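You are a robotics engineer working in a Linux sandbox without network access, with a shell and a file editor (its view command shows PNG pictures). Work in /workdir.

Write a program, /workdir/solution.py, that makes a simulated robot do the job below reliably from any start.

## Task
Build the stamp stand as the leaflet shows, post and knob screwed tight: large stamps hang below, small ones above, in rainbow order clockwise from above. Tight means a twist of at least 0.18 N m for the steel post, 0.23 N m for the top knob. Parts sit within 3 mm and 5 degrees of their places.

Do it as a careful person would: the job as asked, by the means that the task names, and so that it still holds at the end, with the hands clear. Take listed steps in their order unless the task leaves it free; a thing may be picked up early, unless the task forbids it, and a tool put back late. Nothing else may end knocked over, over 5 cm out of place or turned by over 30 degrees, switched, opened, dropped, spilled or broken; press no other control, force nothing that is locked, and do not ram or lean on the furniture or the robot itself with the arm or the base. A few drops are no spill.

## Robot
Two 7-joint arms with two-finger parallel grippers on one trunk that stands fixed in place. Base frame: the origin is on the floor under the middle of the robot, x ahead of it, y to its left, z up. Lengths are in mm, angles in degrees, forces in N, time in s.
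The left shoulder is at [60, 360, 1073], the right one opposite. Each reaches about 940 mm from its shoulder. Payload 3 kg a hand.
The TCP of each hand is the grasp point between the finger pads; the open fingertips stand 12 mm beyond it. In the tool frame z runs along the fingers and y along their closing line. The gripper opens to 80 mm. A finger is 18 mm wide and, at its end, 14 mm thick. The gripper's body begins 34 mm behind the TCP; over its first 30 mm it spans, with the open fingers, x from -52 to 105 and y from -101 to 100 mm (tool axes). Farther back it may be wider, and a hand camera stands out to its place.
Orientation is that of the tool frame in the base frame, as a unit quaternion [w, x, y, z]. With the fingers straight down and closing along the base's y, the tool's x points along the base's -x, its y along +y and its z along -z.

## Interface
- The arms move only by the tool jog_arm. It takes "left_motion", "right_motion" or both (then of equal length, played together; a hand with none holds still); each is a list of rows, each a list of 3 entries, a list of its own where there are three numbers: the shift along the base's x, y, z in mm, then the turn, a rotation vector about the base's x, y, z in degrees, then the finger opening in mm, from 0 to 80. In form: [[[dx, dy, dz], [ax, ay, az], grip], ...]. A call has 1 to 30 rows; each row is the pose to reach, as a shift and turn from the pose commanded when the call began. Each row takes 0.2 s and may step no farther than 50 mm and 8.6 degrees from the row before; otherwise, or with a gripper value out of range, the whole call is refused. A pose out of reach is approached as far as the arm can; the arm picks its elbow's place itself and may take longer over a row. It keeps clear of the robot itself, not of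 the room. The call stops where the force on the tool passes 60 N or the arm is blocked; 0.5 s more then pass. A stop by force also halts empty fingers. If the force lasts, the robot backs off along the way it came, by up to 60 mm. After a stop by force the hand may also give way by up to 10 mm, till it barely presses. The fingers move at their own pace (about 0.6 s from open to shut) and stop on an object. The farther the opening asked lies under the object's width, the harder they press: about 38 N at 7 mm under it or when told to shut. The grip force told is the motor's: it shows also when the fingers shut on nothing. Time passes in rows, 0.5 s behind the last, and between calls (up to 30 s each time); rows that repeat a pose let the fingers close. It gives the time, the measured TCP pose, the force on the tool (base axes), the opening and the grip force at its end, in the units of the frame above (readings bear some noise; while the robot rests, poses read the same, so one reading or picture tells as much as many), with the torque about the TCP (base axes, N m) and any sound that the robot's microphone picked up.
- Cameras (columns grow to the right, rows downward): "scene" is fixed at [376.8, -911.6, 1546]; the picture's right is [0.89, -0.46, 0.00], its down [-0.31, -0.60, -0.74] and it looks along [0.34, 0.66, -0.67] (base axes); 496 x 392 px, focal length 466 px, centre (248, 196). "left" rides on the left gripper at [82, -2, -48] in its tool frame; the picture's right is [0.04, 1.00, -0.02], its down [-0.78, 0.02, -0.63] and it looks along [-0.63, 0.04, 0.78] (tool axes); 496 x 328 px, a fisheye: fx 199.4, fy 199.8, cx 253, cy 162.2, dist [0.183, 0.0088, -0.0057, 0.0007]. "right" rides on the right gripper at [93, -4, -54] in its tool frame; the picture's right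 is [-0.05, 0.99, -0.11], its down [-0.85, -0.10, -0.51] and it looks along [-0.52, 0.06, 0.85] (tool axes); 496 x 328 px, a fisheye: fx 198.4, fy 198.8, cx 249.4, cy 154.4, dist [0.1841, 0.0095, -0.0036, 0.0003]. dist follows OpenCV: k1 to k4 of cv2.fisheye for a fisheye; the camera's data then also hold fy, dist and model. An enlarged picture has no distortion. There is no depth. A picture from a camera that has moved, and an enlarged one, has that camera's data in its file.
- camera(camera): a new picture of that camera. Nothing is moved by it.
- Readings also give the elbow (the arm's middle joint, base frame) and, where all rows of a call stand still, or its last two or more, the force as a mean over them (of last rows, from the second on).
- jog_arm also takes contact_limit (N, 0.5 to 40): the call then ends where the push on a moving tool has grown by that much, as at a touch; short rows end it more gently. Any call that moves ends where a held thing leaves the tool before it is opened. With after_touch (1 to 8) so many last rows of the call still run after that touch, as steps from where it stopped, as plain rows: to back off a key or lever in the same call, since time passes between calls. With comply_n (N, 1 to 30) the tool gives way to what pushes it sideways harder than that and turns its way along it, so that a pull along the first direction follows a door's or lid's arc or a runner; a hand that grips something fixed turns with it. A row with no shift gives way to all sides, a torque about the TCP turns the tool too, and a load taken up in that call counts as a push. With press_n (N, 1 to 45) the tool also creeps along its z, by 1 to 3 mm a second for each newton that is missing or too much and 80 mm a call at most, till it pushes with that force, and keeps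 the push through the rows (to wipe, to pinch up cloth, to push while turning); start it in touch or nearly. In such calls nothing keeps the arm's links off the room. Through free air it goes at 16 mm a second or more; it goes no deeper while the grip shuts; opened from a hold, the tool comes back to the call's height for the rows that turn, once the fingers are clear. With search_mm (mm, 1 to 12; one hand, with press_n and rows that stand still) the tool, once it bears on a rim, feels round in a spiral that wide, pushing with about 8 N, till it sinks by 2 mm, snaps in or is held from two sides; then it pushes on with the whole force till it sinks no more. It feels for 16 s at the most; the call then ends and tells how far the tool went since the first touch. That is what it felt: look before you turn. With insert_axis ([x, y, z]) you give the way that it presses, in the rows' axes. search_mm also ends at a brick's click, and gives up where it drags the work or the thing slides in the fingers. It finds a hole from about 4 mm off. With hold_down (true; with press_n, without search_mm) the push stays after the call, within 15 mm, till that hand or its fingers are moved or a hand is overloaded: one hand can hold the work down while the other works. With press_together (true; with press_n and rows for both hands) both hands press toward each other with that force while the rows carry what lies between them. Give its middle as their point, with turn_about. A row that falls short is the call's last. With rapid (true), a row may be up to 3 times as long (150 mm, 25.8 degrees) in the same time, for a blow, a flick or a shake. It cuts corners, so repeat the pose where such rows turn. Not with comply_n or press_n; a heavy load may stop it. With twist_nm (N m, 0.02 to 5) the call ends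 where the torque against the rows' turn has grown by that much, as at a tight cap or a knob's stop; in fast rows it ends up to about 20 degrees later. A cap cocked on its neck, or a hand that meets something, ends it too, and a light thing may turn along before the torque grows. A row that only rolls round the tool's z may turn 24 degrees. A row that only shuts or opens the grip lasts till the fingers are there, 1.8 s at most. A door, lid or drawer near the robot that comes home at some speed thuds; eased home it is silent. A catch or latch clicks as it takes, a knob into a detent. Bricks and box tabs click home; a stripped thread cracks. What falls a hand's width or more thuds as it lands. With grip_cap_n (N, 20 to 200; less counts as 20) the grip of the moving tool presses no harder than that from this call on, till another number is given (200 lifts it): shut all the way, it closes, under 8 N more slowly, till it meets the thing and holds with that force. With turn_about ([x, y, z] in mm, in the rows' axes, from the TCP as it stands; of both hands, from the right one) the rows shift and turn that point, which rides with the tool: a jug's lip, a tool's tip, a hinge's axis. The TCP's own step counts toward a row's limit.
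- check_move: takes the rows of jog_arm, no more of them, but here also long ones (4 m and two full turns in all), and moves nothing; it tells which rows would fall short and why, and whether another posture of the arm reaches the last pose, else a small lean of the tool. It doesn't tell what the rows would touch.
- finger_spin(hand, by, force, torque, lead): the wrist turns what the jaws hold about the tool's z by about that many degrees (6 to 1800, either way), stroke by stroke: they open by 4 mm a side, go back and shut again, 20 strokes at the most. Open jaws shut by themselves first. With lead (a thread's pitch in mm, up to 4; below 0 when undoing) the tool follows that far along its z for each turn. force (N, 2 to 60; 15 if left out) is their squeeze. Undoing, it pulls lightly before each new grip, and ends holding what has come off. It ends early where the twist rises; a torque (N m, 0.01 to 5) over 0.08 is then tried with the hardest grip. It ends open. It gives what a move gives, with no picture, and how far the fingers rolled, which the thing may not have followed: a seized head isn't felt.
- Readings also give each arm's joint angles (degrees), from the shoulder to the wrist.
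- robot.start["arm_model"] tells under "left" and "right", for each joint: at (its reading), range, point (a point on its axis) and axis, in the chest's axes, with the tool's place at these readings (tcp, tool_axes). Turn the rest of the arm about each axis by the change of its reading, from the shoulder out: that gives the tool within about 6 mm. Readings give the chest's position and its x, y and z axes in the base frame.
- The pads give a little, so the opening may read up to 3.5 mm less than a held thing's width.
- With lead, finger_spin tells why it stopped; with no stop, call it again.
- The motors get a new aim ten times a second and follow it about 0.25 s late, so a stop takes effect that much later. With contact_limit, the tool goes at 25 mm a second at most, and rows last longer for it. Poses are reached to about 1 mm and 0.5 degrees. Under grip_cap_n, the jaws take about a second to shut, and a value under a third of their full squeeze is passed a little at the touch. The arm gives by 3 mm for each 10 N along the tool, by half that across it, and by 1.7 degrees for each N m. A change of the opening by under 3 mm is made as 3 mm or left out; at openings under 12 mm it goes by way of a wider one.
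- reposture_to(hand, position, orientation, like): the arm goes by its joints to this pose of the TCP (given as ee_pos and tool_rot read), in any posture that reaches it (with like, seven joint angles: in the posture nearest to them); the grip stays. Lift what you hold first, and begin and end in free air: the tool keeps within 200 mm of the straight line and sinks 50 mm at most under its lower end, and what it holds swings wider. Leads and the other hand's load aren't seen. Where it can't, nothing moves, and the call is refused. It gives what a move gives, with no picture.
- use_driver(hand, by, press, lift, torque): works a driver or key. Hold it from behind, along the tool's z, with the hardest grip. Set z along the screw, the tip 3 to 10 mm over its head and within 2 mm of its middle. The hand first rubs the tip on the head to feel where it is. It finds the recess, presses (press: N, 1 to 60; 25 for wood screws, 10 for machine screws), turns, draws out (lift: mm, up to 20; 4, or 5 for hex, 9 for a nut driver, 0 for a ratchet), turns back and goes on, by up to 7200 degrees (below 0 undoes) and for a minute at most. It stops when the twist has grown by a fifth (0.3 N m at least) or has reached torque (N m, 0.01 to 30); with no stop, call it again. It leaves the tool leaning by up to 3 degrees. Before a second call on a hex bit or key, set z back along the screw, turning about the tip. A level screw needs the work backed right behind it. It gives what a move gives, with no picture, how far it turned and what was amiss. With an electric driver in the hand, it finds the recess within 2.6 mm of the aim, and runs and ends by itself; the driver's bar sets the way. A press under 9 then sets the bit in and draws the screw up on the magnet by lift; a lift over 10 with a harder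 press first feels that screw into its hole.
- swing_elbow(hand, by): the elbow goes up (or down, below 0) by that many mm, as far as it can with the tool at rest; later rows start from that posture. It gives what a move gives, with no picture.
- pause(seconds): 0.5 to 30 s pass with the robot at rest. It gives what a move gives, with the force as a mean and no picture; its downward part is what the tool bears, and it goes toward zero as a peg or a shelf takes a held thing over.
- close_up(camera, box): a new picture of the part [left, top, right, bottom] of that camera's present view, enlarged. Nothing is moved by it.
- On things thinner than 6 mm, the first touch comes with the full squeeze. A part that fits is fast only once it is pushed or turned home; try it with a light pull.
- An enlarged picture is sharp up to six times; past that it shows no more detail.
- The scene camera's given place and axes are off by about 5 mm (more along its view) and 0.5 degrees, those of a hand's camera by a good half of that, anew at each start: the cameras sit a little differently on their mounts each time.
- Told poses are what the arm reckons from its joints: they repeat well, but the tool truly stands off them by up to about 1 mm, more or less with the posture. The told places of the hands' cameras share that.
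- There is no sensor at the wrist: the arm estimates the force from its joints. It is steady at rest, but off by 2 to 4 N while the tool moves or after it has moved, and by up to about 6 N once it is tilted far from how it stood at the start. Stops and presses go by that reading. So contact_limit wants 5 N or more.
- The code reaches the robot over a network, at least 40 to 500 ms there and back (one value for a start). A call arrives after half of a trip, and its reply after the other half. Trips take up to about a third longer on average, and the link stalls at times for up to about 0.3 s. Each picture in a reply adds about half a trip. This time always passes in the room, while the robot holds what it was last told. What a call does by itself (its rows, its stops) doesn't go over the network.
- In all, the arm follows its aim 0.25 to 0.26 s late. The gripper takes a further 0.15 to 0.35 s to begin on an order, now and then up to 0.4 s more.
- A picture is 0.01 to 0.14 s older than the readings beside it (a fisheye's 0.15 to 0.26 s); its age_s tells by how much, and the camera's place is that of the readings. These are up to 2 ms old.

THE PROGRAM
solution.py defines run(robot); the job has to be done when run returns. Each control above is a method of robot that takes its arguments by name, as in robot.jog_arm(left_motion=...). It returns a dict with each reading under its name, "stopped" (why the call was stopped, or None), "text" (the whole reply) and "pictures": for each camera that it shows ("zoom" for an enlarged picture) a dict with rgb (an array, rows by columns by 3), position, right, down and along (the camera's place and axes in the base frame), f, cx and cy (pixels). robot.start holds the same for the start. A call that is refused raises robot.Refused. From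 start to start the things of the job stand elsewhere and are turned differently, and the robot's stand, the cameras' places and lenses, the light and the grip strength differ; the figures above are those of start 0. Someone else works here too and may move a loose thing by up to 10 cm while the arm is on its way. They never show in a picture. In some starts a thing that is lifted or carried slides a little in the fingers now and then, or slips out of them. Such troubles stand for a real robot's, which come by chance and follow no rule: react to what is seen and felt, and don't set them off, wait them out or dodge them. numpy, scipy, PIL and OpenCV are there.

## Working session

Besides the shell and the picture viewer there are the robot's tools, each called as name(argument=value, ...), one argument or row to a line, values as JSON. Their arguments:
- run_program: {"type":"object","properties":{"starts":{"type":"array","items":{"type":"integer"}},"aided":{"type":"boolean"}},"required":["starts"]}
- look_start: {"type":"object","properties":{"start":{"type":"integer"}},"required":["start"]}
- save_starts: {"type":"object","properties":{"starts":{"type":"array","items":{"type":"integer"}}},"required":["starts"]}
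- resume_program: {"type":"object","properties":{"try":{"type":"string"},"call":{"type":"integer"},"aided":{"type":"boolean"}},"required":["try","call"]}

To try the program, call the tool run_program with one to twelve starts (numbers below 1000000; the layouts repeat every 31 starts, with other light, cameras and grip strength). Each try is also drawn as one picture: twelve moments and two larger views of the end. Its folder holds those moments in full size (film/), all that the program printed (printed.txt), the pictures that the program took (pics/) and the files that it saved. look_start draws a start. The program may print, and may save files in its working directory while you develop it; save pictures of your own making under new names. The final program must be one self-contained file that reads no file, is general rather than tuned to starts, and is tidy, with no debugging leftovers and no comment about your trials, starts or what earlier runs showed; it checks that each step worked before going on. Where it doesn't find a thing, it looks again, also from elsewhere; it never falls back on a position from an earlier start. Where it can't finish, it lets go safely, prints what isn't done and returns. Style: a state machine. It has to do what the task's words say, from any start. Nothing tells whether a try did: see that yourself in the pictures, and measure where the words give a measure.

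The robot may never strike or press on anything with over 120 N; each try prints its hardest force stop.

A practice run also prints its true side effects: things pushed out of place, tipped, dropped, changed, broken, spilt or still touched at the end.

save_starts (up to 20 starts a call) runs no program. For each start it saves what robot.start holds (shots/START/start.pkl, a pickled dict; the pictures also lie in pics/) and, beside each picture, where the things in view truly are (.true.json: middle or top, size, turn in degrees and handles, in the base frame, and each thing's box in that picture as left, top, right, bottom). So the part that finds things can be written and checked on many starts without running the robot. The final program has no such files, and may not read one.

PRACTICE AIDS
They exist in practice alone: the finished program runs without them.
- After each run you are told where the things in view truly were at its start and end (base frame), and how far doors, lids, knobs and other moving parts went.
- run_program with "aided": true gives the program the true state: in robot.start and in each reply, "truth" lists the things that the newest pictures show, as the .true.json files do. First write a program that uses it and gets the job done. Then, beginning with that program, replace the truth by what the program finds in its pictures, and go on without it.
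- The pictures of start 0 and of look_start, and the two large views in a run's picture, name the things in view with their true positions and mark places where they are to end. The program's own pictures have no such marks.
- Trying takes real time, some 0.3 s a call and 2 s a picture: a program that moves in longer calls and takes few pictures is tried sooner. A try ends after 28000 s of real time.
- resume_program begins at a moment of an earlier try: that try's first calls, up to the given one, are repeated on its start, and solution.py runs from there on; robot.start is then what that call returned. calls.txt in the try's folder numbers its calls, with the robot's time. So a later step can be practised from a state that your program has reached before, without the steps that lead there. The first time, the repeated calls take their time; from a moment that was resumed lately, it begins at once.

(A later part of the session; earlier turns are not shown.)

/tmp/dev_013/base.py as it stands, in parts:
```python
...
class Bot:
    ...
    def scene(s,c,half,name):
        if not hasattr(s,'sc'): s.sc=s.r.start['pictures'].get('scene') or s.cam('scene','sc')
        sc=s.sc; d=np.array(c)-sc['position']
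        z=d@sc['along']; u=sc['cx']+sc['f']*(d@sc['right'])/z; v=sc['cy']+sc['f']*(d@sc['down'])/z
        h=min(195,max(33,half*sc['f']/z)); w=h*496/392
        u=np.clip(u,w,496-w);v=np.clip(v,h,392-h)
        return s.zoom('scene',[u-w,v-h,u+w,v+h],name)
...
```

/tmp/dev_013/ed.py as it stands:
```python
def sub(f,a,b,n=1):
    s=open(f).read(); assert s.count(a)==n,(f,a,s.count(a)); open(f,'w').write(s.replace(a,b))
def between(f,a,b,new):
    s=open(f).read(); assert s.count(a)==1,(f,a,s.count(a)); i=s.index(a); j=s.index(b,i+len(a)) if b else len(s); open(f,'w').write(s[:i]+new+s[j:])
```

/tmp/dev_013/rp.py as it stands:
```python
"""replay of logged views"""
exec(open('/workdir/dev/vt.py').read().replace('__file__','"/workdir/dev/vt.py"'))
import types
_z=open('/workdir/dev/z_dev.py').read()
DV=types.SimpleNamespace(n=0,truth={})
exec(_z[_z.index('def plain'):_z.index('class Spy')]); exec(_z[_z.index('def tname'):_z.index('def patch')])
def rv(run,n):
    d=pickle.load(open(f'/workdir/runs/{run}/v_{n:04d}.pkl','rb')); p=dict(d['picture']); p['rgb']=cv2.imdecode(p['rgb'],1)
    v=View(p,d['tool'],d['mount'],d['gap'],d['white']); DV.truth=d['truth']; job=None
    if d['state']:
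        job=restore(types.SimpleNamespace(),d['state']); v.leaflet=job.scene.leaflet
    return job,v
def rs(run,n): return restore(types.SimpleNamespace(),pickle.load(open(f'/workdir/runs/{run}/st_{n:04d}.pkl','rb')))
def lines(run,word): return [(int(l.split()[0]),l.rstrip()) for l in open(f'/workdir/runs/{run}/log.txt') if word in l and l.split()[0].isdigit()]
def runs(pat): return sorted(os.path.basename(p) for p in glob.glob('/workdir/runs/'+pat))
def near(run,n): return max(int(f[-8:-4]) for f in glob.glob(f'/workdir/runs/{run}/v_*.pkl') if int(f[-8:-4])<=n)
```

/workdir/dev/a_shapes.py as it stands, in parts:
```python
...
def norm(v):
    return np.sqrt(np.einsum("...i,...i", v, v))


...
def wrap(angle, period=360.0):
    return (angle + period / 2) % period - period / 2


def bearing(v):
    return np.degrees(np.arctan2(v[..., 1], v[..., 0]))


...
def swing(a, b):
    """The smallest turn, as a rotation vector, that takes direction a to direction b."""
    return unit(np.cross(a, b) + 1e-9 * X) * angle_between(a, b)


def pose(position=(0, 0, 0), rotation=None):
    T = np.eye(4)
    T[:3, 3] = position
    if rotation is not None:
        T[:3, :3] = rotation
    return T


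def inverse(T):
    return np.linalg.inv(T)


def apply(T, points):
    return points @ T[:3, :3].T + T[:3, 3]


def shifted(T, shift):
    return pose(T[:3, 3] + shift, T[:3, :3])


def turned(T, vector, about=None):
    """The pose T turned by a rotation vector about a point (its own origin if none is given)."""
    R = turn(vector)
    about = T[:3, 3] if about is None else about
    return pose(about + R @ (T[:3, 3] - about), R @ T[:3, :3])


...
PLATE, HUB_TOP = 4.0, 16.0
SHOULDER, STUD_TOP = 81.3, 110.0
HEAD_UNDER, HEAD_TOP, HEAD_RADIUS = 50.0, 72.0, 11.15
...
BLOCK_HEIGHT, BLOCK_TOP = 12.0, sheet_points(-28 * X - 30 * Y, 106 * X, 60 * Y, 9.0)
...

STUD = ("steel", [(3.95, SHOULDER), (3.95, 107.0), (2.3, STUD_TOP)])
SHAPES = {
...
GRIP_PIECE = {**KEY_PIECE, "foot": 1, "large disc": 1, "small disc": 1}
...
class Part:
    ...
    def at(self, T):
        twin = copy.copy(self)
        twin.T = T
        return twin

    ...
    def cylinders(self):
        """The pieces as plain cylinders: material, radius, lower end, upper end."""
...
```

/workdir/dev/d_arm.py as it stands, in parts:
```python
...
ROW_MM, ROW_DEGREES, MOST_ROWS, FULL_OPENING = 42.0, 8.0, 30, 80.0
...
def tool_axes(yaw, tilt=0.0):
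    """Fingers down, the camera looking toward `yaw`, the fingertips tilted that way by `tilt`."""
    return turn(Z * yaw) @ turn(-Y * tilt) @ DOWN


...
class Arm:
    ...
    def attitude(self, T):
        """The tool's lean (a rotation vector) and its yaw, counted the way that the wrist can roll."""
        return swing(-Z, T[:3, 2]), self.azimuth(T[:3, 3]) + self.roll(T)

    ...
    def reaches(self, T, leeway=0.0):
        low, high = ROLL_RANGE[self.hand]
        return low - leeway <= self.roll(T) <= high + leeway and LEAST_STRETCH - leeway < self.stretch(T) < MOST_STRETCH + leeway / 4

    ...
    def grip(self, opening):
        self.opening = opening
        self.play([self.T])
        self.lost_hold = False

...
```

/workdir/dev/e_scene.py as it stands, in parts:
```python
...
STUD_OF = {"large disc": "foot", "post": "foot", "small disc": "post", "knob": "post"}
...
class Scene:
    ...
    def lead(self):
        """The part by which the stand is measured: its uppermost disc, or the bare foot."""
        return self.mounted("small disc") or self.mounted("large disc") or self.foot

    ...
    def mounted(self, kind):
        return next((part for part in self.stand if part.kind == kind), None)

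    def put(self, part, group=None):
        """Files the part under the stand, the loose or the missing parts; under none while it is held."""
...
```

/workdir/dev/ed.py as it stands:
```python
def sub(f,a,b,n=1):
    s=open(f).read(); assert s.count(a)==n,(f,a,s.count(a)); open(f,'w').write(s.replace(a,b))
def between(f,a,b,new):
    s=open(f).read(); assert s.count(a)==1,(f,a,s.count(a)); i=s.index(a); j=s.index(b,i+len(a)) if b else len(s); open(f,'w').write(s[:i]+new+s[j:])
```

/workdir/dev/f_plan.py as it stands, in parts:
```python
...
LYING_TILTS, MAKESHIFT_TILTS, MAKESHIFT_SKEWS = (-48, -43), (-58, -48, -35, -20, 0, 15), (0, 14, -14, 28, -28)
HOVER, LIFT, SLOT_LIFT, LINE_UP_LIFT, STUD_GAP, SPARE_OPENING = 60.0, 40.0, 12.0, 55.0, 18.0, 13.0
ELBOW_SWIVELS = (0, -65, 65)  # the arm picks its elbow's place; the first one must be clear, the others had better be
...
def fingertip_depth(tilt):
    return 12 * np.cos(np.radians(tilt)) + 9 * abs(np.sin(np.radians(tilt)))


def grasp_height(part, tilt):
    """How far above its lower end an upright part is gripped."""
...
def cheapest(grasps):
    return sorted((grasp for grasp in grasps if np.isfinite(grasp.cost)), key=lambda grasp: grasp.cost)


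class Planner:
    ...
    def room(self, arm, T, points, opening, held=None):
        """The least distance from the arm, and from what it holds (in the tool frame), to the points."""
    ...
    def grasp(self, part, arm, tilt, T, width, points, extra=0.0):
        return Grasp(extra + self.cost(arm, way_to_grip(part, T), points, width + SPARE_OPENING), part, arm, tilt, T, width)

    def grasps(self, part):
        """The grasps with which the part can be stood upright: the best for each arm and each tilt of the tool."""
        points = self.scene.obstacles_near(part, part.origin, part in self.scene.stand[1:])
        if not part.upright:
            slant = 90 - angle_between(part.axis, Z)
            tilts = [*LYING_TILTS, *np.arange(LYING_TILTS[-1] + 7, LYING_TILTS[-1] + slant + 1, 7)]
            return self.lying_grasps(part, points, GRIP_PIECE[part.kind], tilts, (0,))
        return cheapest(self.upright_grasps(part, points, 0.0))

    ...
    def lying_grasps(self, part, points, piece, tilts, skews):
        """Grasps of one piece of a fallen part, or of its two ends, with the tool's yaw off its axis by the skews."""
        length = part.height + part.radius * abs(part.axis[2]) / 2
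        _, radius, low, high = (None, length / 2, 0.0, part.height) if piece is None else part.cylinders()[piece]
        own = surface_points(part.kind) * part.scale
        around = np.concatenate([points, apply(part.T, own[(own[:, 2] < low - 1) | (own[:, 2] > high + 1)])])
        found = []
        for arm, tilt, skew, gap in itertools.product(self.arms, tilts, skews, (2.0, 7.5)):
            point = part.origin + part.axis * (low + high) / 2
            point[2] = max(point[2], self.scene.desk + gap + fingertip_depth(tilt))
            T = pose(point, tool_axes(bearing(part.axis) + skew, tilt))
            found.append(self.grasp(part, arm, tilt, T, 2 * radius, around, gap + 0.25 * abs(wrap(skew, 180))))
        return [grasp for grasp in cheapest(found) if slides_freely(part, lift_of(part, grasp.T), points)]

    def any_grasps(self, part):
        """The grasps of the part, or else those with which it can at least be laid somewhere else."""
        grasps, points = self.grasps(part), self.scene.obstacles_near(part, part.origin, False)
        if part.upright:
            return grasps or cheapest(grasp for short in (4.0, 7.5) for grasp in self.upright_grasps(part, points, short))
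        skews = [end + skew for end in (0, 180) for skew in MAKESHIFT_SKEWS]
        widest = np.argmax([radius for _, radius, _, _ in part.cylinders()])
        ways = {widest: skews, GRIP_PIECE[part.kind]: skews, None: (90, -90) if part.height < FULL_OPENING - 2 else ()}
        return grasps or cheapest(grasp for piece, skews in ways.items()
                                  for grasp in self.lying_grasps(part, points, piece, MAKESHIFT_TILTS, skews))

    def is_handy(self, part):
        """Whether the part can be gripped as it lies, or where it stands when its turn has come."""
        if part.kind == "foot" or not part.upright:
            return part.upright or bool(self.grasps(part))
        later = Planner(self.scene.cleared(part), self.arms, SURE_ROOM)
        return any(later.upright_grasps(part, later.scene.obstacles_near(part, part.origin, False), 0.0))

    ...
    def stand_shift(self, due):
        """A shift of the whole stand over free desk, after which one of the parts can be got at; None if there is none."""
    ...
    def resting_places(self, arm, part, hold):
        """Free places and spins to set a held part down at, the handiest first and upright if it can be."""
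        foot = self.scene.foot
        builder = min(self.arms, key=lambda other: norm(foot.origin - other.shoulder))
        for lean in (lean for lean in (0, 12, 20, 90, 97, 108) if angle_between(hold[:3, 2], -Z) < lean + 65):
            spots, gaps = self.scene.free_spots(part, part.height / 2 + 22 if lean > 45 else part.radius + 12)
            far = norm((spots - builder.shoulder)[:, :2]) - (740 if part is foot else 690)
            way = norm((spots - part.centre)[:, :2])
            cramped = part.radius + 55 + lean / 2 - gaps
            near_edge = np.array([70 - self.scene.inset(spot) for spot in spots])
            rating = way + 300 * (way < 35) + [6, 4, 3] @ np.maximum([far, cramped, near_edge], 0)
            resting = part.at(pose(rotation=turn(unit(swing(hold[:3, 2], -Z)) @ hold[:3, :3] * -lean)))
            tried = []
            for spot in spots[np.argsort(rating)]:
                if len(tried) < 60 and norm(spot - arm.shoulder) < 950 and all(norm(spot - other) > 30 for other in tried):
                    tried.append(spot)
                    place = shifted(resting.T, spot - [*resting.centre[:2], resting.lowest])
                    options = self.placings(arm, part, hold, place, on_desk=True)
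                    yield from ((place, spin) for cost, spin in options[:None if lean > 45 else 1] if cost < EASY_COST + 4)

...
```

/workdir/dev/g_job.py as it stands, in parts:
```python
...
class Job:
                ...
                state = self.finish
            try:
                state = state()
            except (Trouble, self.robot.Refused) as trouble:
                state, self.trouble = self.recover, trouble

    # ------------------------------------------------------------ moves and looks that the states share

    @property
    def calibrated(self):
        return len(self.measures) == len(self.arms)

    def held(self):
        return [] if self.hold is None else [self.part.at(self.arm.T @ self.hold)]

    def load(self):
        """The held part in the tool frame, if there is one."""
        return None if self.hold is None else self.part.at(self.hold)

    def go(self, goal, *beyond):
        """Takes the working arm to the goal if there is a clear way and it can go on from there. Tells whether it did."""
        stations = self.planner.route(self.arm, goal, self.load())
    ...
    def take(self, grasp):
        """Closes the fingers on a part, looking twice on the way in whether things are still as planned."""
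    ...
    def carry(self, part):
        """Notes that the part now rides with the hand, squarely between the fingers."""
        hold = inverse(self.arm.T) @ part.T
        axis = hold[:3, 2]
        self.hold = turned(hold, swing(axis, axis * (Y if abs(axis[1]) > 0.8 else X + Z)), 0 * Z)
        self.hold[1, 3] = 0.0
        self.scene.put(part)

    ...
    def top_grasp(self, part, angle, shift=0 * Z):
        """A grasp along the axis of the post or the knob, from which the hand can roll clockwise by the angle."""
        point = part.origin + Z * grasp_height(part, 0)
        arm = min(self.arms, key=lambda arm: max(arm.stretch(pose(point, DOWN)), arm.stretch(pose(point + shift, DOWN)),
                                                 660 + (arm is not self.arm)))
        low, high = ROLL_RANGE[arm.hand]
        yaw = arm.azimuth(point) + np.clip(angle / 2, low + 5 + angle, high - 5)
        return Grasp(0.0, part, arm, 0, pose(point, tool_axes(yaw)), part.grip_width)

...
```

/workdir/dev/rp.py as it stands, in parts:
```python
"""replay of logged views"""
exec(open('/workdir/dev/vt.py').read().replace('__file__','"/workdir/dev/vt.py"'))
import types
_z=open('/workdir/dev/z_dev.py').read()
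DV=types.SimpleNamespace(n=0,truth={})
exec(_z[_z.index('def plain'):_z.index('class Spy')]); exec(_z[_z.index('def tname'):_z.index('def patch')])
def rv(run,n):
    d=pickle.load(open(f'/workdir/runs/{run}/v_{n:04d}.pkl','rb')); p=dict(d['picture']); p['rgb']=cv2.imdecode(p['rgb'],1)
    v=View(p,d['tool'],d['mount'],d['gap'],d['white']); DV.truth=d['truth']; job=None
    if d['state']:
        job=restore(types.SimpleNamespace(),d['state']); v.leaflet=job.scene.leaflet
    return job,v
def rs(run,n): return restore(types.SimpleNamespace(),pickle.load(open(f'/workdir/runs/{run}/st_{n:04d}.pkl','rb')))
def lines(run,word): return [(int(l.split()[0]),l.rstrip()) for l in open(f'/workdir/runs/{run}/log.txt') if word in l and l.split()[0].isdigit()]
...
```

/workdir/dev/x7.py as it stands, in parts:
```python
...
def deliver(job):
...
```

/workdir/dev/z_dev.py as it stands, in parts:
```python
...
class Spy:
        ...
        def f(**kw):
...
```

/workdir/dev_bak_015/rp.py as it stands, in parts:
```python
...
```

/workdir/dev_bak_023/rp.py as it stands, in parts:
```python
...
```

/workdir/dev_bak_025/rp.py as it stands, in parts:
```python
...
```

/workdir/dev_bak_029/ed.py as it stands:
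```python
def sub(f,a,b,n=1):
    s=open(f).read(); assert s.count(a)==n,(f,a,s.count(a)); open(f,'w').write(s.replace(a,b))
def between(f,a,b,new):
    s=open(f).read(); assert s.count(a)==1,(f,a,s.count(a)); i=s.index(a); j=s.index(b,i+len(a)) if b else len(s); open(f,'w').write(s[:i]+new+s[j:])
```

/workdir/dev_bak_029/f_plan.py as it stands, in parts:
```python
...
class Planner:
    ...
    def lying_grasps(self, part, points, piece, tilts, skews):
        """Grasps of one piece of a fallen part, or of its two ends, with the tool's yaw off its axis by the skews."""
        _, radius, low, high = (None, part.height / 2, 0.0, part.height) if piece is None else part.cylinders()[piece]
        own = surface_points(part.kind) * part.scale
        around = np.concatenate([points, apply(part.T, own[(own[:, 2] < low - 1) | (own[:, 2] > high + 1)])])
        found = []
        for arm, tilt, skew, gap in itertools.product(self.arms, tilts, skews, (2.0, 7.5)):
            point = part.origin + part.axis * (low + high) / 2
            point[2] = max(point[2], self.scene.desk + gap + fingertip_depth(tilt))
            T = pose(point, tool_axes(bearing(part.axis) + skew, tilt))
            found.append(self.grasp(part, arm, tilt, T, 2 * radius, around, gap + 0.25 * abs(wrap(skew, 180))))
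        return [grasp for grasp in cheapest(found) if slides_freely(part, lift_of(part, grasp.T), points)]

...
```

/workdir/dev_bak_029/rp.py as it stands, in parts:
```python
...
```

View /tmp/m.png

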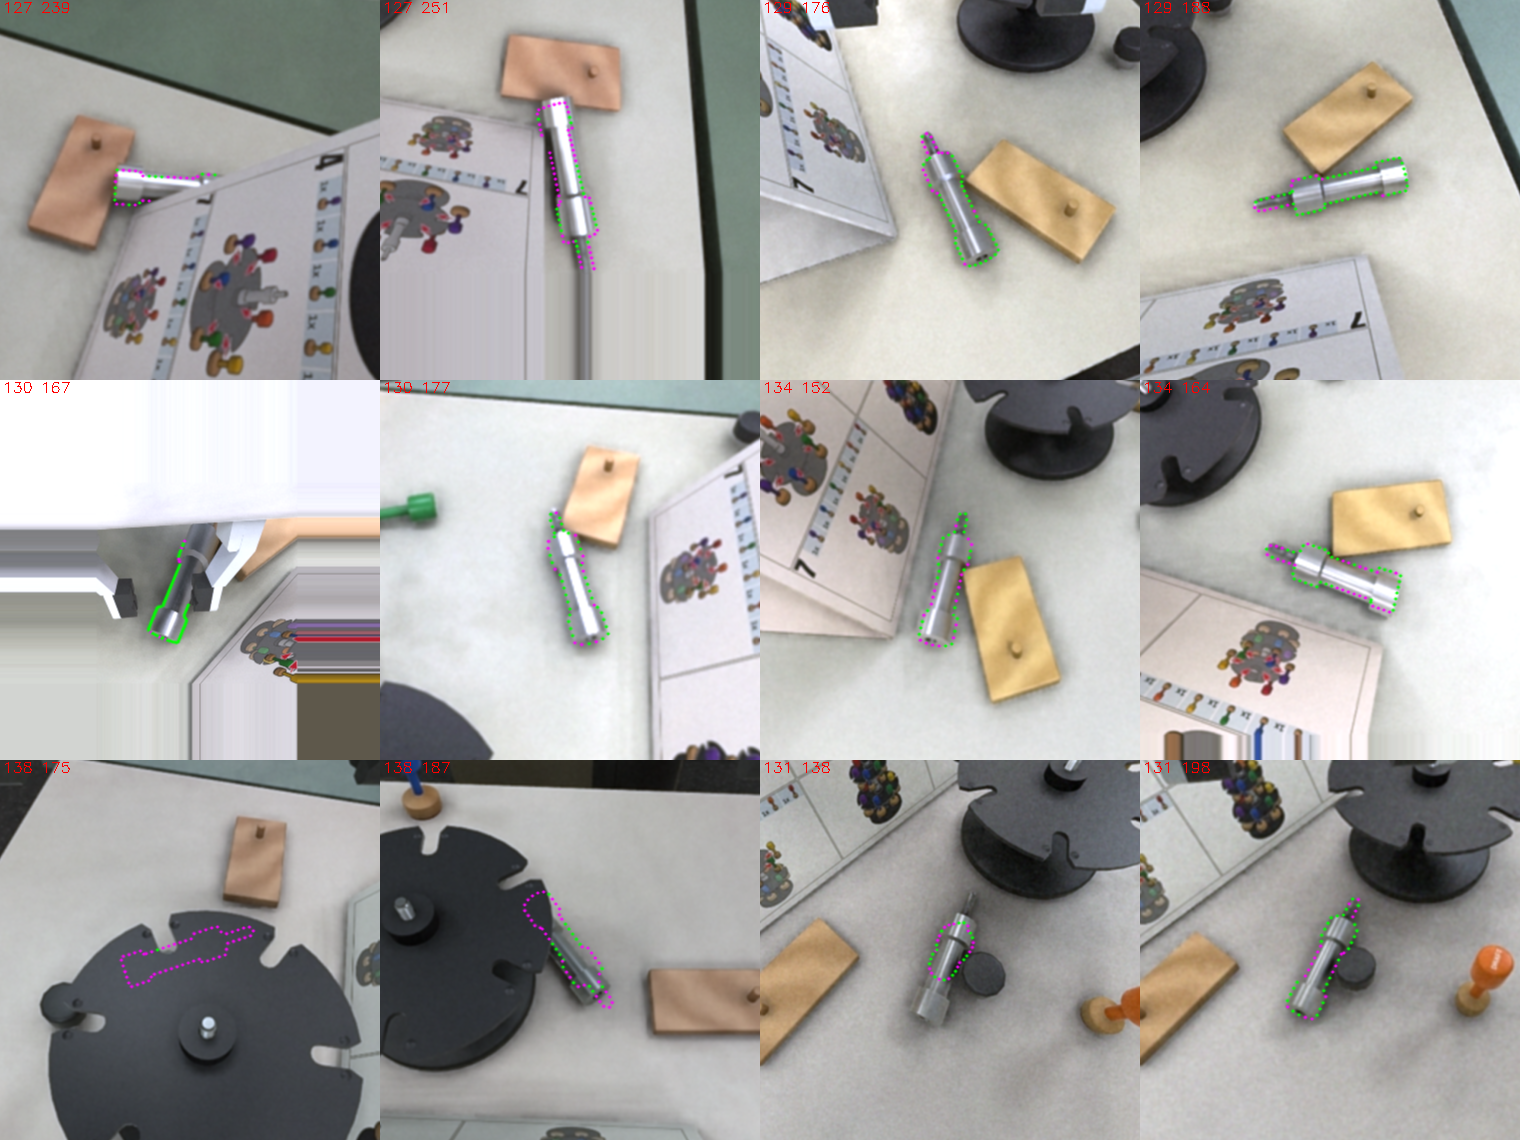

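```bash
cd /workdir/dev && W=150 ./lg 030_start125 570 628 | grep -v ' stand \| way \|CHOOSE\|DELIVER\| placed' | tail -12; W=150 ./lg 030_start131 640 808 | grep -v ' stand \| way \|CHOOSE\|DELIVER\| placed\|RECOVER\|plan turn' | sed 's/ q \[.*\]//' | tail -42; cat fk.py fks
```

```text
 611 1214 FOUND small red stamp 0.68 True [ 720.6 -584.5 753.7] [ 1. -0.1 -0. ] err [-0.4 0.8 0.1] tilt 91 yaw -97.0
 611 1214 FOUND knob 0.23 True [ 682.3 -636.7 741. ] [0. 0. 1.] 
 611 1214 LOST knob 0.23 True [ 682.3 -636.7 741. ] [0. 0. 1.] 
 611 1214 FOUND knob 0.22 False [ 677.9 -631.7 770.9] [ 0. -0. -1.] 
 611 1214 confirmed knob True 
 615 1235 confirmed small red stamp True err [1.5 0.8 0.1] tilt 91 yaw -97.0
 615 1235 plan turn 0 None cpu 0.0
 615 1235 FETCH knob right
 627 1252 hold knob 0.93 tcp shift [ 0.1 0.4 -0.9] rot [0. 0.3 0. ] 
 627 1252 SET_DOWN knob right
 627 1252 TROUBLE Trouble(there is no place to set the knob down)
 627 1252 RECOVER knob right
 645 1099 FOUND knob 0.88 True [ 599.3 -122.6 773.8] [0.9 0.4 0. ] 
 645 1099 SEARCH knob left
 649 1106 LOST knob 0.27 True [ 599.3 -122.6 773.8] [0.9 0.4 0. ] 
 649 1106 FOUND knob 0.72 True [620.1 -77. 773.8] [-0.3 1. 0. ] 
 657 1122 LOST knob 0.65 True [620.1 -77. 773.8] [-0.3 1. 0. ] 
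 657 1122 FOUND knob 0.46 False [587.1 55.6 773.8] [-1. 0.2 0. ] 
 657 1122 confirmed knob True 
 657 1122 FETCH knob left
 672 1156 hold knob 0.16 tcp shift [ 0. -0. 0.] rot [0. 0. 0.] 
 672 1156 SET_DOWN knob right
 676 1162 hold knob 0.21 tcp shift [ 0. -0. 0.] rot [0. 0. 0.] 
 678 1166 ! r 5 (cl 5) [523.9,125.5,775.7] F [0.3,-1.3,0.7] Mz 0.01 gap 30.4 44.9 stopped in row 5: force; the 
 683 1172 LOST knob 0.34 False [537.6 110. 773.8] [-0.7 0.7 0. ] 
 683 1172 FOUND knob 0.00 True [541.8 116.7 767.7] [-0.8 0.4 0.4] 
 685 1175 SEARCH knob right
 697 1192 LOST knob 0.54 True [540. 116.6 767.7] [-0.9 0.4 0.4] 
 697 1192 FOUND knob 0.00 False [544. 115.4 773.8] [-0.9 0.4 0. ] 
 697 1192 confirmed knob True 
 697 1192 FETCH knob right
 706 1215 TROUBLE Trouble("the fingers didnt close on the knob")
 710 1220 FETCH knob right
 722 1246 TROUBLE Trouble("the fingers didnt close on the knob")
 726 1250 FETCH knob left
 730 1258 LOST knob 0.02 False [544. 115.4 773.8] [-0.9 0.4 0. ] 
 730 1258 FOUND knob 0.95 True [588.7 82.7 786.3] [ 0. -0. -1.] 
 730 1258 TROUBLE Trouble(things have moved near the knob)
 732 1263 SEARCH knob left
 744 1278 LOST knob 0.88 True [587. 84.6 786.3] [ 0. -0. -1.] 
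 744 1278 FOUND knob 0.96 False [587.3 83.4 786.3] [ 0. 0. -1.] 
 744 1278 confirmed knob True 
 744 1278 FETCH knob left
 753 1297 TROUBLE Trouble("the fingers didnt close on the knob")
 757 1302 FETCH knob left
 768 1321 TROUBLE Trouble("the fingers didnt close on the knob")
 772 1325 FETCH small orange stamp right
 784 1346 SET_DOWN small orange stamp left
 788 1348 hold small orange stamp 0.99 tcp shift [ 0.3 0.2 -0.2] rot [-0. -0.4 0. ] err [ 1. -0.5 0.6] tilt 0 yaw -60.0
 790 1353 ! l 5 (cl 5) [528.8,-36.3,821.1] F [-1.1,1.4,0.6] Mz 0.13 gap 21.8 44.7 stopped in row 5: force
 795 1358 FETCH knob left
 807 1373 hold knob 1.00 tcp shift [ 0. 0.2 -0.5] rot [ 0. -1.7 -0. ] 
 807 1373 SET_DOWN knob left
 807 1373 TROUBLE Trouble(there is no place to set the knob down)
"""offline planner test: fk.py first last [pdrop] [v]"""
exec(open('/workdir/dev/rp.py').read())
import time,traceback
BASE=[r for r in runs('01[123]_start*') if glob.glob(f'/workdir/runs/{r}/st_*')]
BASE=list({r.split('_')[1]:r for r in BASE}.values())
class Fake:
    class Refused(Exception): pass
    def set(s,h,T):
        q=np.roll(Rotation.from_matrix(T[:3,:3]).as_quat(),1); return {h+'_ee_pos':T[:3,3].copy(),h+'_tool_rot':q,'stopped':None}
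    def check_move(s,**k): return {'text':'every row is in reach'}
    def reposture_to(s,hand,position,orientation,like):
        s.ev.append('repost'); return {hand+'_ee_pos':position,hand+'_tool_rot':orientation,'stopped':None,hand+'_joint angles':[0]*7}
    def jog_arm(s,**k):
        job=s.job; h='left' if 'left_motion' in k else 'right'; arm=job.arms[HANDS.index(h)]; rows=k[h+'_motion']
        prev=[np.zeros(3)]*2
        for r in rows:
            assert norm(np.subtract(r[0],prev[0]))<=50,'row mm'
            d=turn_vector(turn(r[1])@turn(prev[1]).T); assert norm(d)<=8.6 or norm(d)<=24 and abs(unit(d)@arm.T[:3,2])>0.99,('row deg',d); prev=r
        row=rows[-1]; stop=None
        if job.hold is not None and s.state in('hang','set_down','mount') and s.drop and 'contact_limit' not in k and row[2]==0:
            row=rows[s.rng.integers(min(len(rows),10))]; stop='the held thing left the tool'; s.drop=False; s.ev.append('DROP '+short(job.part))
        T=pose(arm.T[:3,3]+row[0],turn(row[1])@arm.T[:3,:3])
        if job.hold is not None and 'contact_limit' in k:
            p=job.part.at(T@job.hold)
            gap=p.lowest-job.scene.desk if s.state=='set_down' else p.origin[2]-job.scene.place_of(job.part)[2,3]-6*(p.kind in SCREWED)
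            if gap<0: T=shifted(T,-gap*Z); stop='force'
        return {**s.set(h,T),h+'_finger_gap':row[2] or s.width,'stopped':stop}
def short(p): return str(p).replace('large ','L').replace('small ','S').replace(' stamp','')
def free(sc,p,gap):
    pts=sc.obstacles([q for q in sc.known if str(q)==str(p)]); loc=apply(inverse(sc.leaflet),p.centre)
    return min(norm(p.centre-[60,y,1073]) for y in(360,-360))<945 and p.distance(sc.fixed).min()>1.6*gap and p.distance(pts).min()>gap and not(loc[0]>-p.radius-gap and abs(loc[1])<195) and cv2.pointPolygonTest(sc.area,tuple(p.centre[:2]),True)>-25 and all(q.distance(p.centre)>5 for q in sc.known if str(q)!=str(p))
def look(job,*a,**k):
    sc,rng=job.scene,job.robot.rng; sc.stand_known=True
    for p in list(sc.missing):
        for i in range(999):
            Ts=resting_poses(p,True); q=p.at(shifted(Ts[rng.integers(len(Ts))],[*(p.origin[:2]+rng.normal(0,55,2)),sc.desk]))
            if free(sc,q,1): break
        p.T=q.T; p.only_seen_from=None; sc.put(p,sc.loose)
Job.look=look
def fos(sc,p,v): p.T=sc.place_of(p); return True
Scene.find_on_stand=fos; Scene.follow_lower_tier=lambda *a:None
class Outline:
    def __init__(s,*a): s.share=0
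def close_on(job,part,width): job.robot.width=width; job.arm.grip(0); job.robot.drop=job.robot.rng.random()<PD*(part.kind not in PLATES)
Job.close_on=close_on
_st=Job.stroke
Job.stroke=lambda job,a,*r,**k:(1.0,True) if k and job.turns_left()<0 else _st(job,a,*r,**k)
def state(n):
    old=getattr(Job,n)
    def new(job):
        r=job.robot; r.state=n
        if V: print(n,job.part,job.arm.hand,job.arm.T[:3,3])
        if n in('set_down','move_stand'): r.ev.append(('turn' if job.stand_turn else 'SHIFT') if n[0]=='m' else 'relay '+short(job.part))
        try: return old(job)
        except Trouble as e:
            r.ev.append('!'+str(e).replace('the ',''))
            if V: print('   ',e)
            if r.ev.count(r.ev[-1])==1: pickle.dump(plain(job),open(f"/tmp/fk_{r.seed}_{len({x for x in r.ev if x[0]=='!'})}.pkl",'wb'))
            if V==2: raise SystemExit(job)
            raise
    setattr(Job,n,new)
for n in 'choose fetch deliver set_down mount hang check move_stand remeasure inspect finish screw'.split(): state(n)
def make(seed):
    rng=np.random.default_rng(seed); run=BASE[seed%len(BASE)]; r=Fake(); r.rng=rng; r.seed=seed; r.ev=[]; r.drop=False; r.width=0
    for f in sorted(glob.glob(f'/workdir/runs/{run}/st_*')):
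        d=pickle.load(open(f,'rb'))
        if d['scene']['area'] is not None: break
    job=r.job=restore(r,d); job.survey=job.choose; sc=job.scene; r.run=run
    st=[p for p in sc.loose if p.colour]
    for p,T in zip(st,[st[i].T for i in rng.permutation(12)]): p.T=T
    for p in sc.loose:
        if p.kind=='post': continue
        for i in range(30):
            q=p.at(turned(shifted(p.T,heading(rng.uniform(0,360))*rng.uniform(0,70)),Z*rng.uniform(0,360)))
            if free(sc,q,14): p.T=q.T; break
    return job
def ld(name):
    r=Fake(); r.rng=np.random.default_rng(0); r.ev=[]; r.drop=False; r.width=0; r.seed='x'; r.job=restore(r,pickle.load(open(f'/tmp/fk_{name}.pkl','rb'))); r.job.survey=r.job.choose; return r.job
def top(job,k=0.62):
    sc=job.scene; im=np.full((int(760*k),int(1000*k),3),255,np.uint8); P=lambda p:(int((350-p[1])*k),int((1060-p[0])*k))
    C=dict(red=(255,0,0),orange=(255,140,0),yellow=(210,210,0),green=(0,170,0),blue=(0,0,255),purple=(160,0,200))
    for p in sc.fixed: cv2.circle(im,P(p),1,(190,190,190),-1)
    cv2.polylines(im,[np.array([P(p[0]) for p in sc.area])],True,(200,220,255))
    for q in sc.known+job.held():
        for p in apply(q.T,surface_points(q.kind)*q.scale): cv2.circle(im,P(p),1,C.get(q.colour,(0,0,0)),-1)
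    for a in job.arms: cv2.circle(im,P(a.shoulder),int(790*k),(255,200,200)); cv2.drawMarker(im,P(a.T[:3,3]),(255,0,255))
    return im
PD=0; V=0
if __name__=='__main__':
    PD=float(sys.argv[3]); V=len(sys.argv)>4
    for seed in range(int(sys.argv[1]),int(sys.argv[2])):
        job=make(seed); t=time.time()
        try:
            with contextlib.redirect_stdout(sys.stdout if V else None): job.run()
        except Exception: traceback.print_exc()
        print(seed,job.robot.run[9:],'FAIL' if job.undone() else 'ok','%.0fs'%(time.time()-t),', '.join(k+(f' x{n}' if n>1 else '') for k,n in collections.Counter(job.robot.ev).items()),flush=True)
#!/bin/bash
# fks first count pdrop
export OMP_NUM_THREADS=1 OPENBLAS_NUM_THREADS=1; cd /workdir/dev; m=$(($1+$2/2))
python3 fk.py $1 $m $3 > /tmp/a.txt 2>&1 & python3 fk.py $m $(($1+$2)) $3 > /tmp/b.txt 2>&1; wait
cat /tmp/a.txt /tmp/b.txt | sed -E "s/, ![a-z]* arm didn't arrive \(held thing left tool\)( x[0-9]*)?//g" | grep -E 'FAIL|!|repost x|[^n] x[3-9]|x[0-9][0-9]|Error|File' | cut -c1-230; echo "ok: $(cat /tmp/a.txt /tmp/b.txt | grep -c ' ok ') of $2"
```

```bash
cd /workdir/dev && cat dr.py && python3 dr.py '0[23][0-9]_*' 2>&1 | cut -c1-190 | tail -40
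```

```text
"""dr.py RUNPAT: drops and their outcome"""
import glob,sys,os,re,pickle,numpy as np
for d in sorted(glob.glob('/workdir/runs/'+sys.argv[1])):
    if not os.path.exists(d+'/log.txt'): continue
    L=open(d+'/log.txt').read().split('\n')
    for i,l in enumerate(L):
        if 'left the tool' in l and '!' in l[:18]:
            n=int(l.split()[0]); lost=next((x for x in L[i:i+5] if 'LOST' in x),'')
            m=re.search(r'LOST ([a-z ]+) \d.*?\[(.*?)\]',lost)
            if not m: continue
            ns=[k for k in sorted(int(f[-8:-4]) for f in glob.glob(d+'/v_*')) if k>n]
            if not ns: continue
            v=pickle.load(open(d+'/v_%04d.pkl'%ns[min(2,len(ns)-1)],'rb')); name={'post':'steel post'}.get(m[1],m[1].replace(' disc',' slotted disc')); t=v['truth'].get(name); p=np.array(m[2].split(),float)
            print(os.path.basename(d),n,m[1],'h %.0f'%(p[2]-v['state']['scene']['desk']),'at',p[:2].round(),t and 'went %.0f tilt %d'%(np.linalg.norm(p[:2]-t['centre'][:2]),t['tilt']),open(d+'/printed.txt').read()[:40].replace('\n',' '))
023_start4 587 small blue stamp h 41 at [ 576. -360.] went 1 tilt 0 The stamp stand is built. 
023_start6 548 small purple stamp h 158 at [ 581. -101.] went 125 tilt 91 The stamp stand is built. 
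023_start7 457 small blue stamp h 40 at [ 551. -177.] went 0 tilt 0 The stamp stand is built. 
023_start8 305 large orange stamp h 39 at [ 939. -387.] went 1 tilt 0 The stamp stand is built. 
024_start35 290 large orange stamp h 40 at [ 663. -466.] went 0 tilt 0 Giving up: the knob can't be gripped. No
024_start35 331 large red stamp h 40 at [ 436. -339.] went 66 tilt 96 Giving up: the knob can't be gripped. No
024_start39 350 large red stamp h 37 at [ 633. -291.] went 1 tilt 0 The stamp stand is built. 
024_start62 191 large yellow stamp h 90 at [ 660. -290.] went 60 tilt 96 The stamp stand is built. 
025_start66 252 large orange stamp h 94 at [ 642. -446.] went 193 tilt 96 The stamp stand is built. 
025_start66 477 small green stamp h 112 at [ 444. -411.] went 65 tilt 91 The stamp stand is built. 
025_start67 548 small yellow stamp h 256 at [ 695. -129.] went 144 tilt 91 The stamp stand is built. 
025_start68 211 large orange stamp h 91 at [ 901. -270.] went 47 tilt 94 Giving up: the large orange stamp can't 
025_start69 384 knob h 199 at [539. -85.] None 
030_start125 86 large disc h 40 at [516.  56.] went 1 tilt 0 Giving up: there is no place to set the 
030_start125 219 post h 39 at [631. -70.] went 2 tilt 0 Giving up: there is no place to set the 
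030_start125 260 post h 41 at [633. -69.] went 20 tilt 0 Giving up: there is no place to set the 
030_start128 169 post h 52 at [565.  57.] went 1 tilt 0 
```

```bash
cd /workdir/dev && cat > /tmp/e.py <<'E'
from ed import *
sub('a_shapes.py','''    @property
    def lowest(self):''','''    @property
    def upside_down(self):
        return self.axis[2] < -0.9

    @property
    def lowest(self):''')
sub('a_shapes.py','''SHOULDER, STUD_TOP = 81.3, 110.0''','''SHOULDER, STUD_TOP, STUD_RADIUS = 81.3, 110.0, 3.95''')
sub('a_shapes.py','''[(3.95, SHOULDER), (3.95, 107.0),''','''[(STUD_RADIUS, SHOULDER), (STUD_RADIUS, 107.0),''')
sub('f_plan.py','''        length = part.height + part.radius * abs(part.axis[2]) / 2
        _, radius, low, high = (None, length / 2, 0.0, part.height) if piece is None else part.cylinders()[piece]
''','''        _, radius, low, high = (None, part.height / 2, 0.0, part.height) if piece is None else part.cylinders()[piece]
''')
sub('f_plan.py','''            return self.lying_grasps(part, points, GRIP_PIECE[part.kind], tilts, (0,))
''','''            return [] if part.upside_down else self.lying_grasps(part, points, GRIP_PIECE[part.kind], tilts, (0,))
''')
sub('f_plan.py','''gap + 0.25 * abs(wrap(skew, 180))))''','''gap + 0.25 * abs(wrap(skew, 180)) * norm(part.axis[:2])))''')
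between('f_plan.py','''        skews = [end + skew for end in (0, 180)''','''    def is_handy(''','''        if part.upside_down:
            steepest_first = (self.lying_grasps(part, points, GRIP_PIECE[part.kind], [tilt], range(0, 360, 15)) for tilt in MAKESHIFT_TILTS)
            return next(filter(None, steepest_first), [])
        skews = [end + skew for end in (0, 180) for skew in MAKESHIFT_SKEWS]
        ways = [(piece, skews) for piece in MAKESHIFT_PIECES[part.kind.split()[-1]]] + [(None, (90, -90))] * (part.height < FULL_OPENING - 2)
        return grasps or cheapest(grasp for piece, skews in ways for grasp in self.lying_grasps(part, points, piece, MAKESHIFT_TILTS, skews))

''')
sub('f_plan.py','''HOVER, LIFT,''','''MAKESHIFT_PIECES = {"stamp": (0, 2), "post": (0, 1, 2), "knob": (1,), "disc": (), "foot": (1,)}
HOVER, LIFT,''')
sub('f_plan.py''','''' if False else 'f_plan.py',''' range(0, 360, 20)) if scene.mounted("post") else ():''',''' range(0, 360, 20)):''')
sub('g_job.py','''        self.arm.grip(0)
        if abs(self.arm.gap + 1 - width) > 4.5:
''','''        """Shuts the fingers on a part of this width. A fallen one may stay askew between them."""
        self.arm.grip(0)
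        if not -5.5 < self.arm.gap - width < (3.5 if part.upright else SPARE_OPENING - 3):
''')
sub('g_job.py','''    def carry(self, part):
        """Notes that the part now rides with the hand, squarely between the fingers."""
        hold = inverse(self.arm.T) @ part.T
        axis = hold[:3, 2]
        self.hold = turned(hold, swing(axis, axis * (Y if abs(axis[1]) > 0.8 else X + Z)), 0 * Z)
        self.hold[1, 3] = 0.0
        self.scene.put(part)
''','''    def carry(self, grasp):
        """Notes that the part now rides with the hand. Unless the opening says otherwise, the fingers have squared it."""
        self.hold = inverse(self.arm.T) @ grasp.part.T
        axis = self.hold[:3, 2]
        if self.arm.gap < grasp.width + 3.5 * grasp.part.upright + 1:
            squared = grasp.part.at(turned(self.hold, swing(axis, axis * (Y if abs(axis[1]) > 0.8 else X + Z)), 0 * Z))
            self.hold = shifted(squared.T, -Y * squared.centre)
        self.scene.put(grasp.part)
''')
sub('g_job.py','''        self.take(self.grasp)
        self.carry(part)
''','''        self.take(self.grasp)
        self.carry(self.grasp)
''')
sub('g_job.py','''        self.take(min(grasps, key=lambda grasp: grasp.cost - 5 * (grasp.arm is self.arm)))
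        self.carry(part)
''','''        grasp = min(grasps, key=lambda grasp: grasp.cost - 5 * (grasp.arm is self.arm))
        self.take(grasp)
        self.carry(grasp)
''')
sub('g_job.py','''        """A grasp along the axis of the post or the knob, from which the hand can roll clockwise by the angle."""
        point = part.origin + Z * grasp_height(part, 0)
''','''        """A grasp along the stand's axis, from which the hand can roll clockwise by the angle.

        A part that is covered by a disc is gripped by its stud.
        """
        point, width = part.origin + Z * grasp_height(part, 0), part.grip_width
        if part.kind == STUD_OF.get(self.scene.lead.kind):
            point, width = part.point(SHOULDER + HUB_TOP) + Z * (fingertip_depth(0) + 1.8), 2 * STUD_RADIUS * part.scale
''')
sub('g_job.py','''pose(point, tool_axes(yaw)), part.grip_width)''','''pose(point, tool_axes(yaw)), width)''')
sub('g_job.py','''scene.mounted("knob") or scene.mounted("post")
''','''scene.mounted("knob") or scene.mounted("post") or scene.foot
''')
E
sed -i "s/^sub('f_plan.py''','''' if False else 'f_plan.py',/sub('f_plan.py',/" /tmp/e.py
PYTHONPATH=. python3 /tmp/e.py; cat > /tmp/a.py <<'E'
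exec(open('/workdir/dev/rp.py').read())
import time
for s,n in ((127,239),(129,176),(130,160),(134,152),(138,175),(125,615),(131,744)):
    run=f'030_start{s}'; n=max(int(f[-8:-4]) for f in glob.glob(f'/workdir/runs/{run}/st_*') if int(f[-8:-4])<=n); job=rs(run,n); sc=job.scene
    p=min((p for p in sc.loose),key=step_of); t=time.time()
    G=job.planner.any_grasps(p)
    print(s,n,p,len(G),[(round(g.cost),g.arm.hand,g.tilt,round(g.width),round(float(wrap(g.arm.attitude(g.T)[1]-bearing(p.axis))))) for g in G[:4]],'%.1f'%(time.time()-t))
    if not G: print('    shift',job.planner.stand_shift([p]),'%.1f'%(time.time()-t))
E
python3 /tmp/a.py
```

```text
Traceback (most recent call last):
  File "/tmp/a.py", line 6, in <module>
    G=job.planner.any_grasps(p)
  File "f_plan", line 150, in any_grasps
TypeError: can't multiply sequence by non-int of type 'numpy.bool'
```

```bash
cd /workdir/dev && cat > /tmp/e.py <<'E'
from ed import *
sub('f_plan.py','''        ways = [(piece, skews) for piece in MAKESHIFT_PIECES[part.kind.split()[-1]]] + [(None, (90, -90))] * (part.height < FULL_OPENING - 2)
        return grasps or cheapest(grasp for piece, skews in ways for grasp in self.lying_grasps(part, points, piece, MAKESHIFT_TILTS, skews))
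''','''        ways = [(piece, skews) for piece in MAKESHIFT_PIECES[part.kind.split()[-1]]]
        if part.height < FULL_OPENING - 2:
            ways.append((None, (90, -90)))
        return grasps or cheapest(grasp for piece, skews in ways
                                  for grasp in self.lying_grasps(part, points, piece, MAKESHIFT_TILTS, skews))
''')
E
PYTHONPATH=. python3 /tmp/e.py; python3 /tmp/a.py; grep -nE '(\]|,\)) \* [a-z("]' [a-g]_*.py | cut -c1-170
```

```text
127 239 post 0 [] 0.2
    shift None 2.3
129 176 post 0 [] 0.1
    shift None 1.9
130 156 post 9 [(16, 'left', 15, 18, -152), (18, 'left', 15, 18, -152), (24, 'right', -35, 25, 28), (24, 'right', -35, 18, 28)] 0.1
134 152 post 0 [] 0.1
    shift None 0.5
138 175 post 0 [] 0.2
    shift [-25.  -43.3   0. ] 0.4
125 615 knob 14 [(14, 'right', -48, 33, -105), (14, 'right', -48, 33, -105), (15, 'right', -48, 33, 150), (15, 'right', -48, 33, 150)] 0.0
131 744 knob 6 [(13, 'right', -48, 30, 135), (13, 'right', -48, 30, 135), (14, 'right', -48, 30, 120), (15, 'left', -48, 30, 60)] 0.1
a_shapes.py:220:            pieces.append((material, radius * self.scale, heights[0] * self.scale, heights[-1] * self.scale))
b_vision.py:218:        strength = self.strength(pixels + offsets[:, None, None] * self.normals)
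b_vision.py:225:        self.edges, self.found = pixels + offset[:, None] * self.normals, peaks[best]
c_find.py:36:    edge = foot.origin + back[:, None] * away + side[:, None] * left
c_find.py:92:        spans = [key_top - foot_top] if part.colour else [np.inf] + [key_low] * (part.kind == "knob")
c_find.py:95:        tilts += [turn(Y * 180)] * (part.kind == "knob")
c_find.py:99:        key = R[:, 2] * (low + high) / 2
c_find.py:119:                view.likeness(view.project(middle + spokes[..., :1] * side * (radius * share + more)
c_find.py:120:                                           + spokes[..., 1:2] * np.cross(ray, side) * (length * share + more)),
c_find.py:167:        height = round(T[2, 3] + T[2, 2] * (low + high) / 2)
c_find.py:183:            spots += [[(shift, T)]] * (len(spots) < most)
c_find.py:202:    return ON_DESK + (pivot(Z),) * may_turn + (0.15 * slide(Z),) * (part.kind in PLATES)
c_find.py:272:    ways = [(desk + BLOCK_HEIGHT * part.scale, False)] * (part.kind == "post") + [(desk, False)] + [(desk, True)] * thorough
c_find.py:329:    spin = [pivot((view.tool @ hold)[:3, 2])] * ("disc" in part.kind)
d_arm.py:199:        pixels = [self.lens["cx"], self.lens["cy"]] + self.lens["f"] * spread * unit(rim[:, :2])
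e_scene.py:137:            fit([trial], [view], desk_freedoms(trial) + (slide(Z),) * (not part.colour), others)
f_plan.py:168:            out = place[:3, 0] * (SEAT_DEPTH * part.scale + part.radius + 11)
g_job.py:232:        poses = [shifted(turned(start, start[:3, 2] * a), -Z * (sink + (sink > 0) * THREAD_PITCH * a / 360)) for a in angles]
g_job.py:251:        rolls = [turned(start, -start[:3, 2] * angle * share) for share in eased(abs(angle) / 22, 2)]
g_job.py:313:        last_seen = ([scene.foot] * (not scene.stand_known) + scene.missing + scene.doubtful + [scene.foot])[0].origin
g_job.py:417:        self.travel(shifted(T, T[:3, 0] * max(0.0, 1.1 * (self.arm.stretch(T) - EASY_STRETCH))))
g_job.py:645:            self.way_out = [shifted(arm.T, LIFT * Z)] * bool(self.way_out)
g_job.py:654:        steps = [self.back_out, self.set_down] * (self.hold is not None) + [self.empty_hand]
```

```bash
cd /workdir/dev && cat > /tmp/e.py <<'E'
from ed import *
sub('f_plan.py','''for piece in MAKESHIFT_PIECES[part.kind.split()[-1]]]''','''for piece, (material, radius, _, _) in enumerate(part.cylinders()) if material != "light" and radius < 25]''')
sub('f_plan.py','''MAKESHIFT_PIECES = {"stamp": (0, 2), "post": (0, 1, 2), "knob": (1,), "disc": (), "foot": (1,)}
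''','')
sub('f_plan.py','''(0, 12, 20, 90, 97, 108) if''','''(0, 12, 20, 90, 97, 108, 180) if''')
E
PYTHONPATH=. python3 /tmp/e.py; python3 /tmp/a.py; grep -n "lean in" -A2 f_plan.py
```

```text
127 239 post 0 [] 0.2
    shift None 2.9
129 176 post 0 [] 0.1
    shift None 2.3
130 156 post 9 [(16, 'left', 15, 18, -152), (18, 'left', 15, 18, -152), (24, 'right', -35, 25, 28), (24, 'right', -35, 18, 28)] 0.1
134 152 post 0 [] 0.1
    shift None 0.7
138 175 post 1 [(28, 'right', -20, 8, 28)] 0.2
125 615 knob 14 [(14, 'right', -48, 33, -105), (14, 'right', -48, 33, -105), (15, 'right', -48, 33, 150), (15, 'right', -48, 33, 150)] 0.0
131 744 knob 6 [(13, 'right', -48, 30, 135), (13, 'right', -48, 30, 135), (14, 'right', -48, 30, 120), (15, 'left', -48, 30, 60)] 0.1
252:        for lean in (lean for lean in (0, 12, 20, 90, 97, 108, 180) if angle_between(hold[:3, 2], -Z) < lean + 65):
253-            spots, gaps = self.scene.free_spots(part, part.height / 2 + 22 if lean > 45 else part.radius + 12)
254-            far = norm((spots - builder.shoulder)[:, :2]) - (740 if part is foot else 690)
```

```bash
cd /workdir/dev && cat > /tmp/b.py <<'E'
exec(open('/workdir/dev/rp.py').read())
for s,n in ((127,239),(129,176),(134,152)):
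    job=rs(f'030_start{s}',n); sc=job.scene; pl=job.planner
    p=min((p for p in sc.loose),key=step_of); print(s,'ends in leaflet frame',apply(inverse(sc.leaflet),p.origin),apply(inverse(sc.leaflet),p.point(110)))
    nb=len(BLOCK_TOP)*2+3; R=[]
    for piece,(m,r,lo,hi) in enumerate(p.cylinders()):
      for arm,tilt,skew in itertools.product(job.arms,(-58,-48,-35,-20,0,15,30),[e+k for e in (0,180) for k in (0,14,-14,28,-28,45,-45,60,-60)]):
        pt=p.origin+p.axis*(lo+hi)/2; pt[2]=sc.desk+7.5+fingertip_depth(tilt); T=pose(pt,tool_axes(bearing(p.axis)+skew,tilt))
        a=np.radians(abs(wrap(skew,180))); op=(2*r+18*np.sin(a))/np.cos(a)+8
        if arm.reaches(T): R.append((min(pl.room(arm,T,sc.fixed[:-nb],op),pl.room(arm,T,sc.fixed[-nb:],op)),pl.room(arm,T,sc.fixed[:-nb],op),pl.room(arm,T,sc.fixed[-nb:],op),piece,tilt,skew))
    R=np.array(sorted(R,reverse=True)); print(len(R)); print(R[:4]); print('leaflet ok',(R[:,1]>2.5).sum(),'block ok',(R[:,2]>2.5).sum())
E
python3 /tmp/b.py
```

```text
127 ends in leaflet frame [-19.35 211.37  12.45] [ 87.83 246.16  12.45]
501
[[  2.1    2.1    5.98   1.   -48.    28.  ]
 [  2.03   2.03  20.65   2.   -35.    45.  ]
 [  1.51   1.51  30.     3.    15.   240.  ]
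 [  0.    10.86   0.     0.   -48.   135.  ]]
leaflet ok 20 block ok 195
129 ends in leaflet frame [-24.21 247.68  12.46] [-24.31 135.77  12.46]
255
[[  2.23   2.23   4.95   3.    30.    60.  ]
 [  2.19   2.19   5.72   3.   -35.   240.  ]
 [  2.19   2.19   5.72   3.   -35.   240.  ]
 [  2.     2.     2.     3.    30.    60.  ]]
leaflet ok 24 block ok 26
134 ends in leaflet frame [-15.75 208.61  11.86] [-20.19 102.39  11.86]
96
[[ 0.   10.7   0.    0.   15.   60.  ]
 [ 0.    6.37  0.    0.   15.   45.  ]
 [ 0.    0.17  0.    0.   30.   60.  ]
 [ 0.    0.17  0.    0.   30.   45.  ]]
leaflet ok 2 block ok 8
```

```bash
cd /workdir/dev && ./fks 0 16 0.15; ./mk x7.py STOP_TIME=1900 STOP_STAND=12
```

```text
0 12 ok 28s DROP Lpurple, !right hand lost its hold x2, turn, DROP Lyellow, !left hand lost its hold, relay Lyellow, SHIFT, relay Sred, relay Lpurple, DROP Sblue
1 3 ok 23s turn, DROP knob, !left hand lost its hold, relay knob
2 0 ok 40s DROP post x3, !left hand lost its hold, relay post x3, !right hand lost its hold x3, turn, DROP Lgreen, relay Lgreen, !small green stamp can't be gripped x5, relay Sgreen
3 1 ok 24s DROP Lred, !right hand lost its hold x3, relay Lred, relay Sgreen, DROP knob x2, SHIFT, relay knob
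4 10 ok 26s relay knob x2, DROP Lgreen, !left hand lost its hold x2, turn x3, relay Lgreen, DROP knob, relay Sgreen
5 4 ok 27s DROP Lred, !right hand lost its hold, SHIFT, relay Sorange, relay Sgreen, relay Lred, turn, DROP knob, !left hand lost its hold
6 5 ok 23s relay Sorange x3, repost, relay knob, turn, DROP Lyellow, !right hand lost its hold x3, relay Spurple, relay Lyellow, DROP Sorange x2
7 7 ok 23s relay knob, DROP Lgreen, !right hand lost its hold, turn, relay Lgreen
8 8 ok 19s turn x2, DROP Sblue, !right hand lost its hold
9 14 ok 23s turn x2, DROP Spurple, !right hand lost its hold x2, DROP Sred, relay Sred, relay Spurple
10 2 ok 27s turn, DROP Lyellow, !right hand lost its hold x3, SHIFT, relay Lyellow, DROP Sorange, DROP Sred, relay Sorange, relay Sred
11 12 ok 26s turn, DROP Sblue, !left hand lost its hold x2, DROP Spurple x2, !right hand lost its hold, relay Spurple x2
12 3 ok 23s DROP Lgreen, !right hand lost its hold x2, turn, relay Syellow, relay Spurple, DROP Spurple, relay Lgreen
13 0 ok 22s DROP Lorange, !right hand lost its hold, turn x3, relay Lorange
14 1 ok 30s DROP post x6, !right hand lost its hold x4, SHIFT, relay post x4, !left hand lost its hold x4, relay Syellow x3, DROP knob, DROP Syellow, relay knob
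ok: 16 of 16
```

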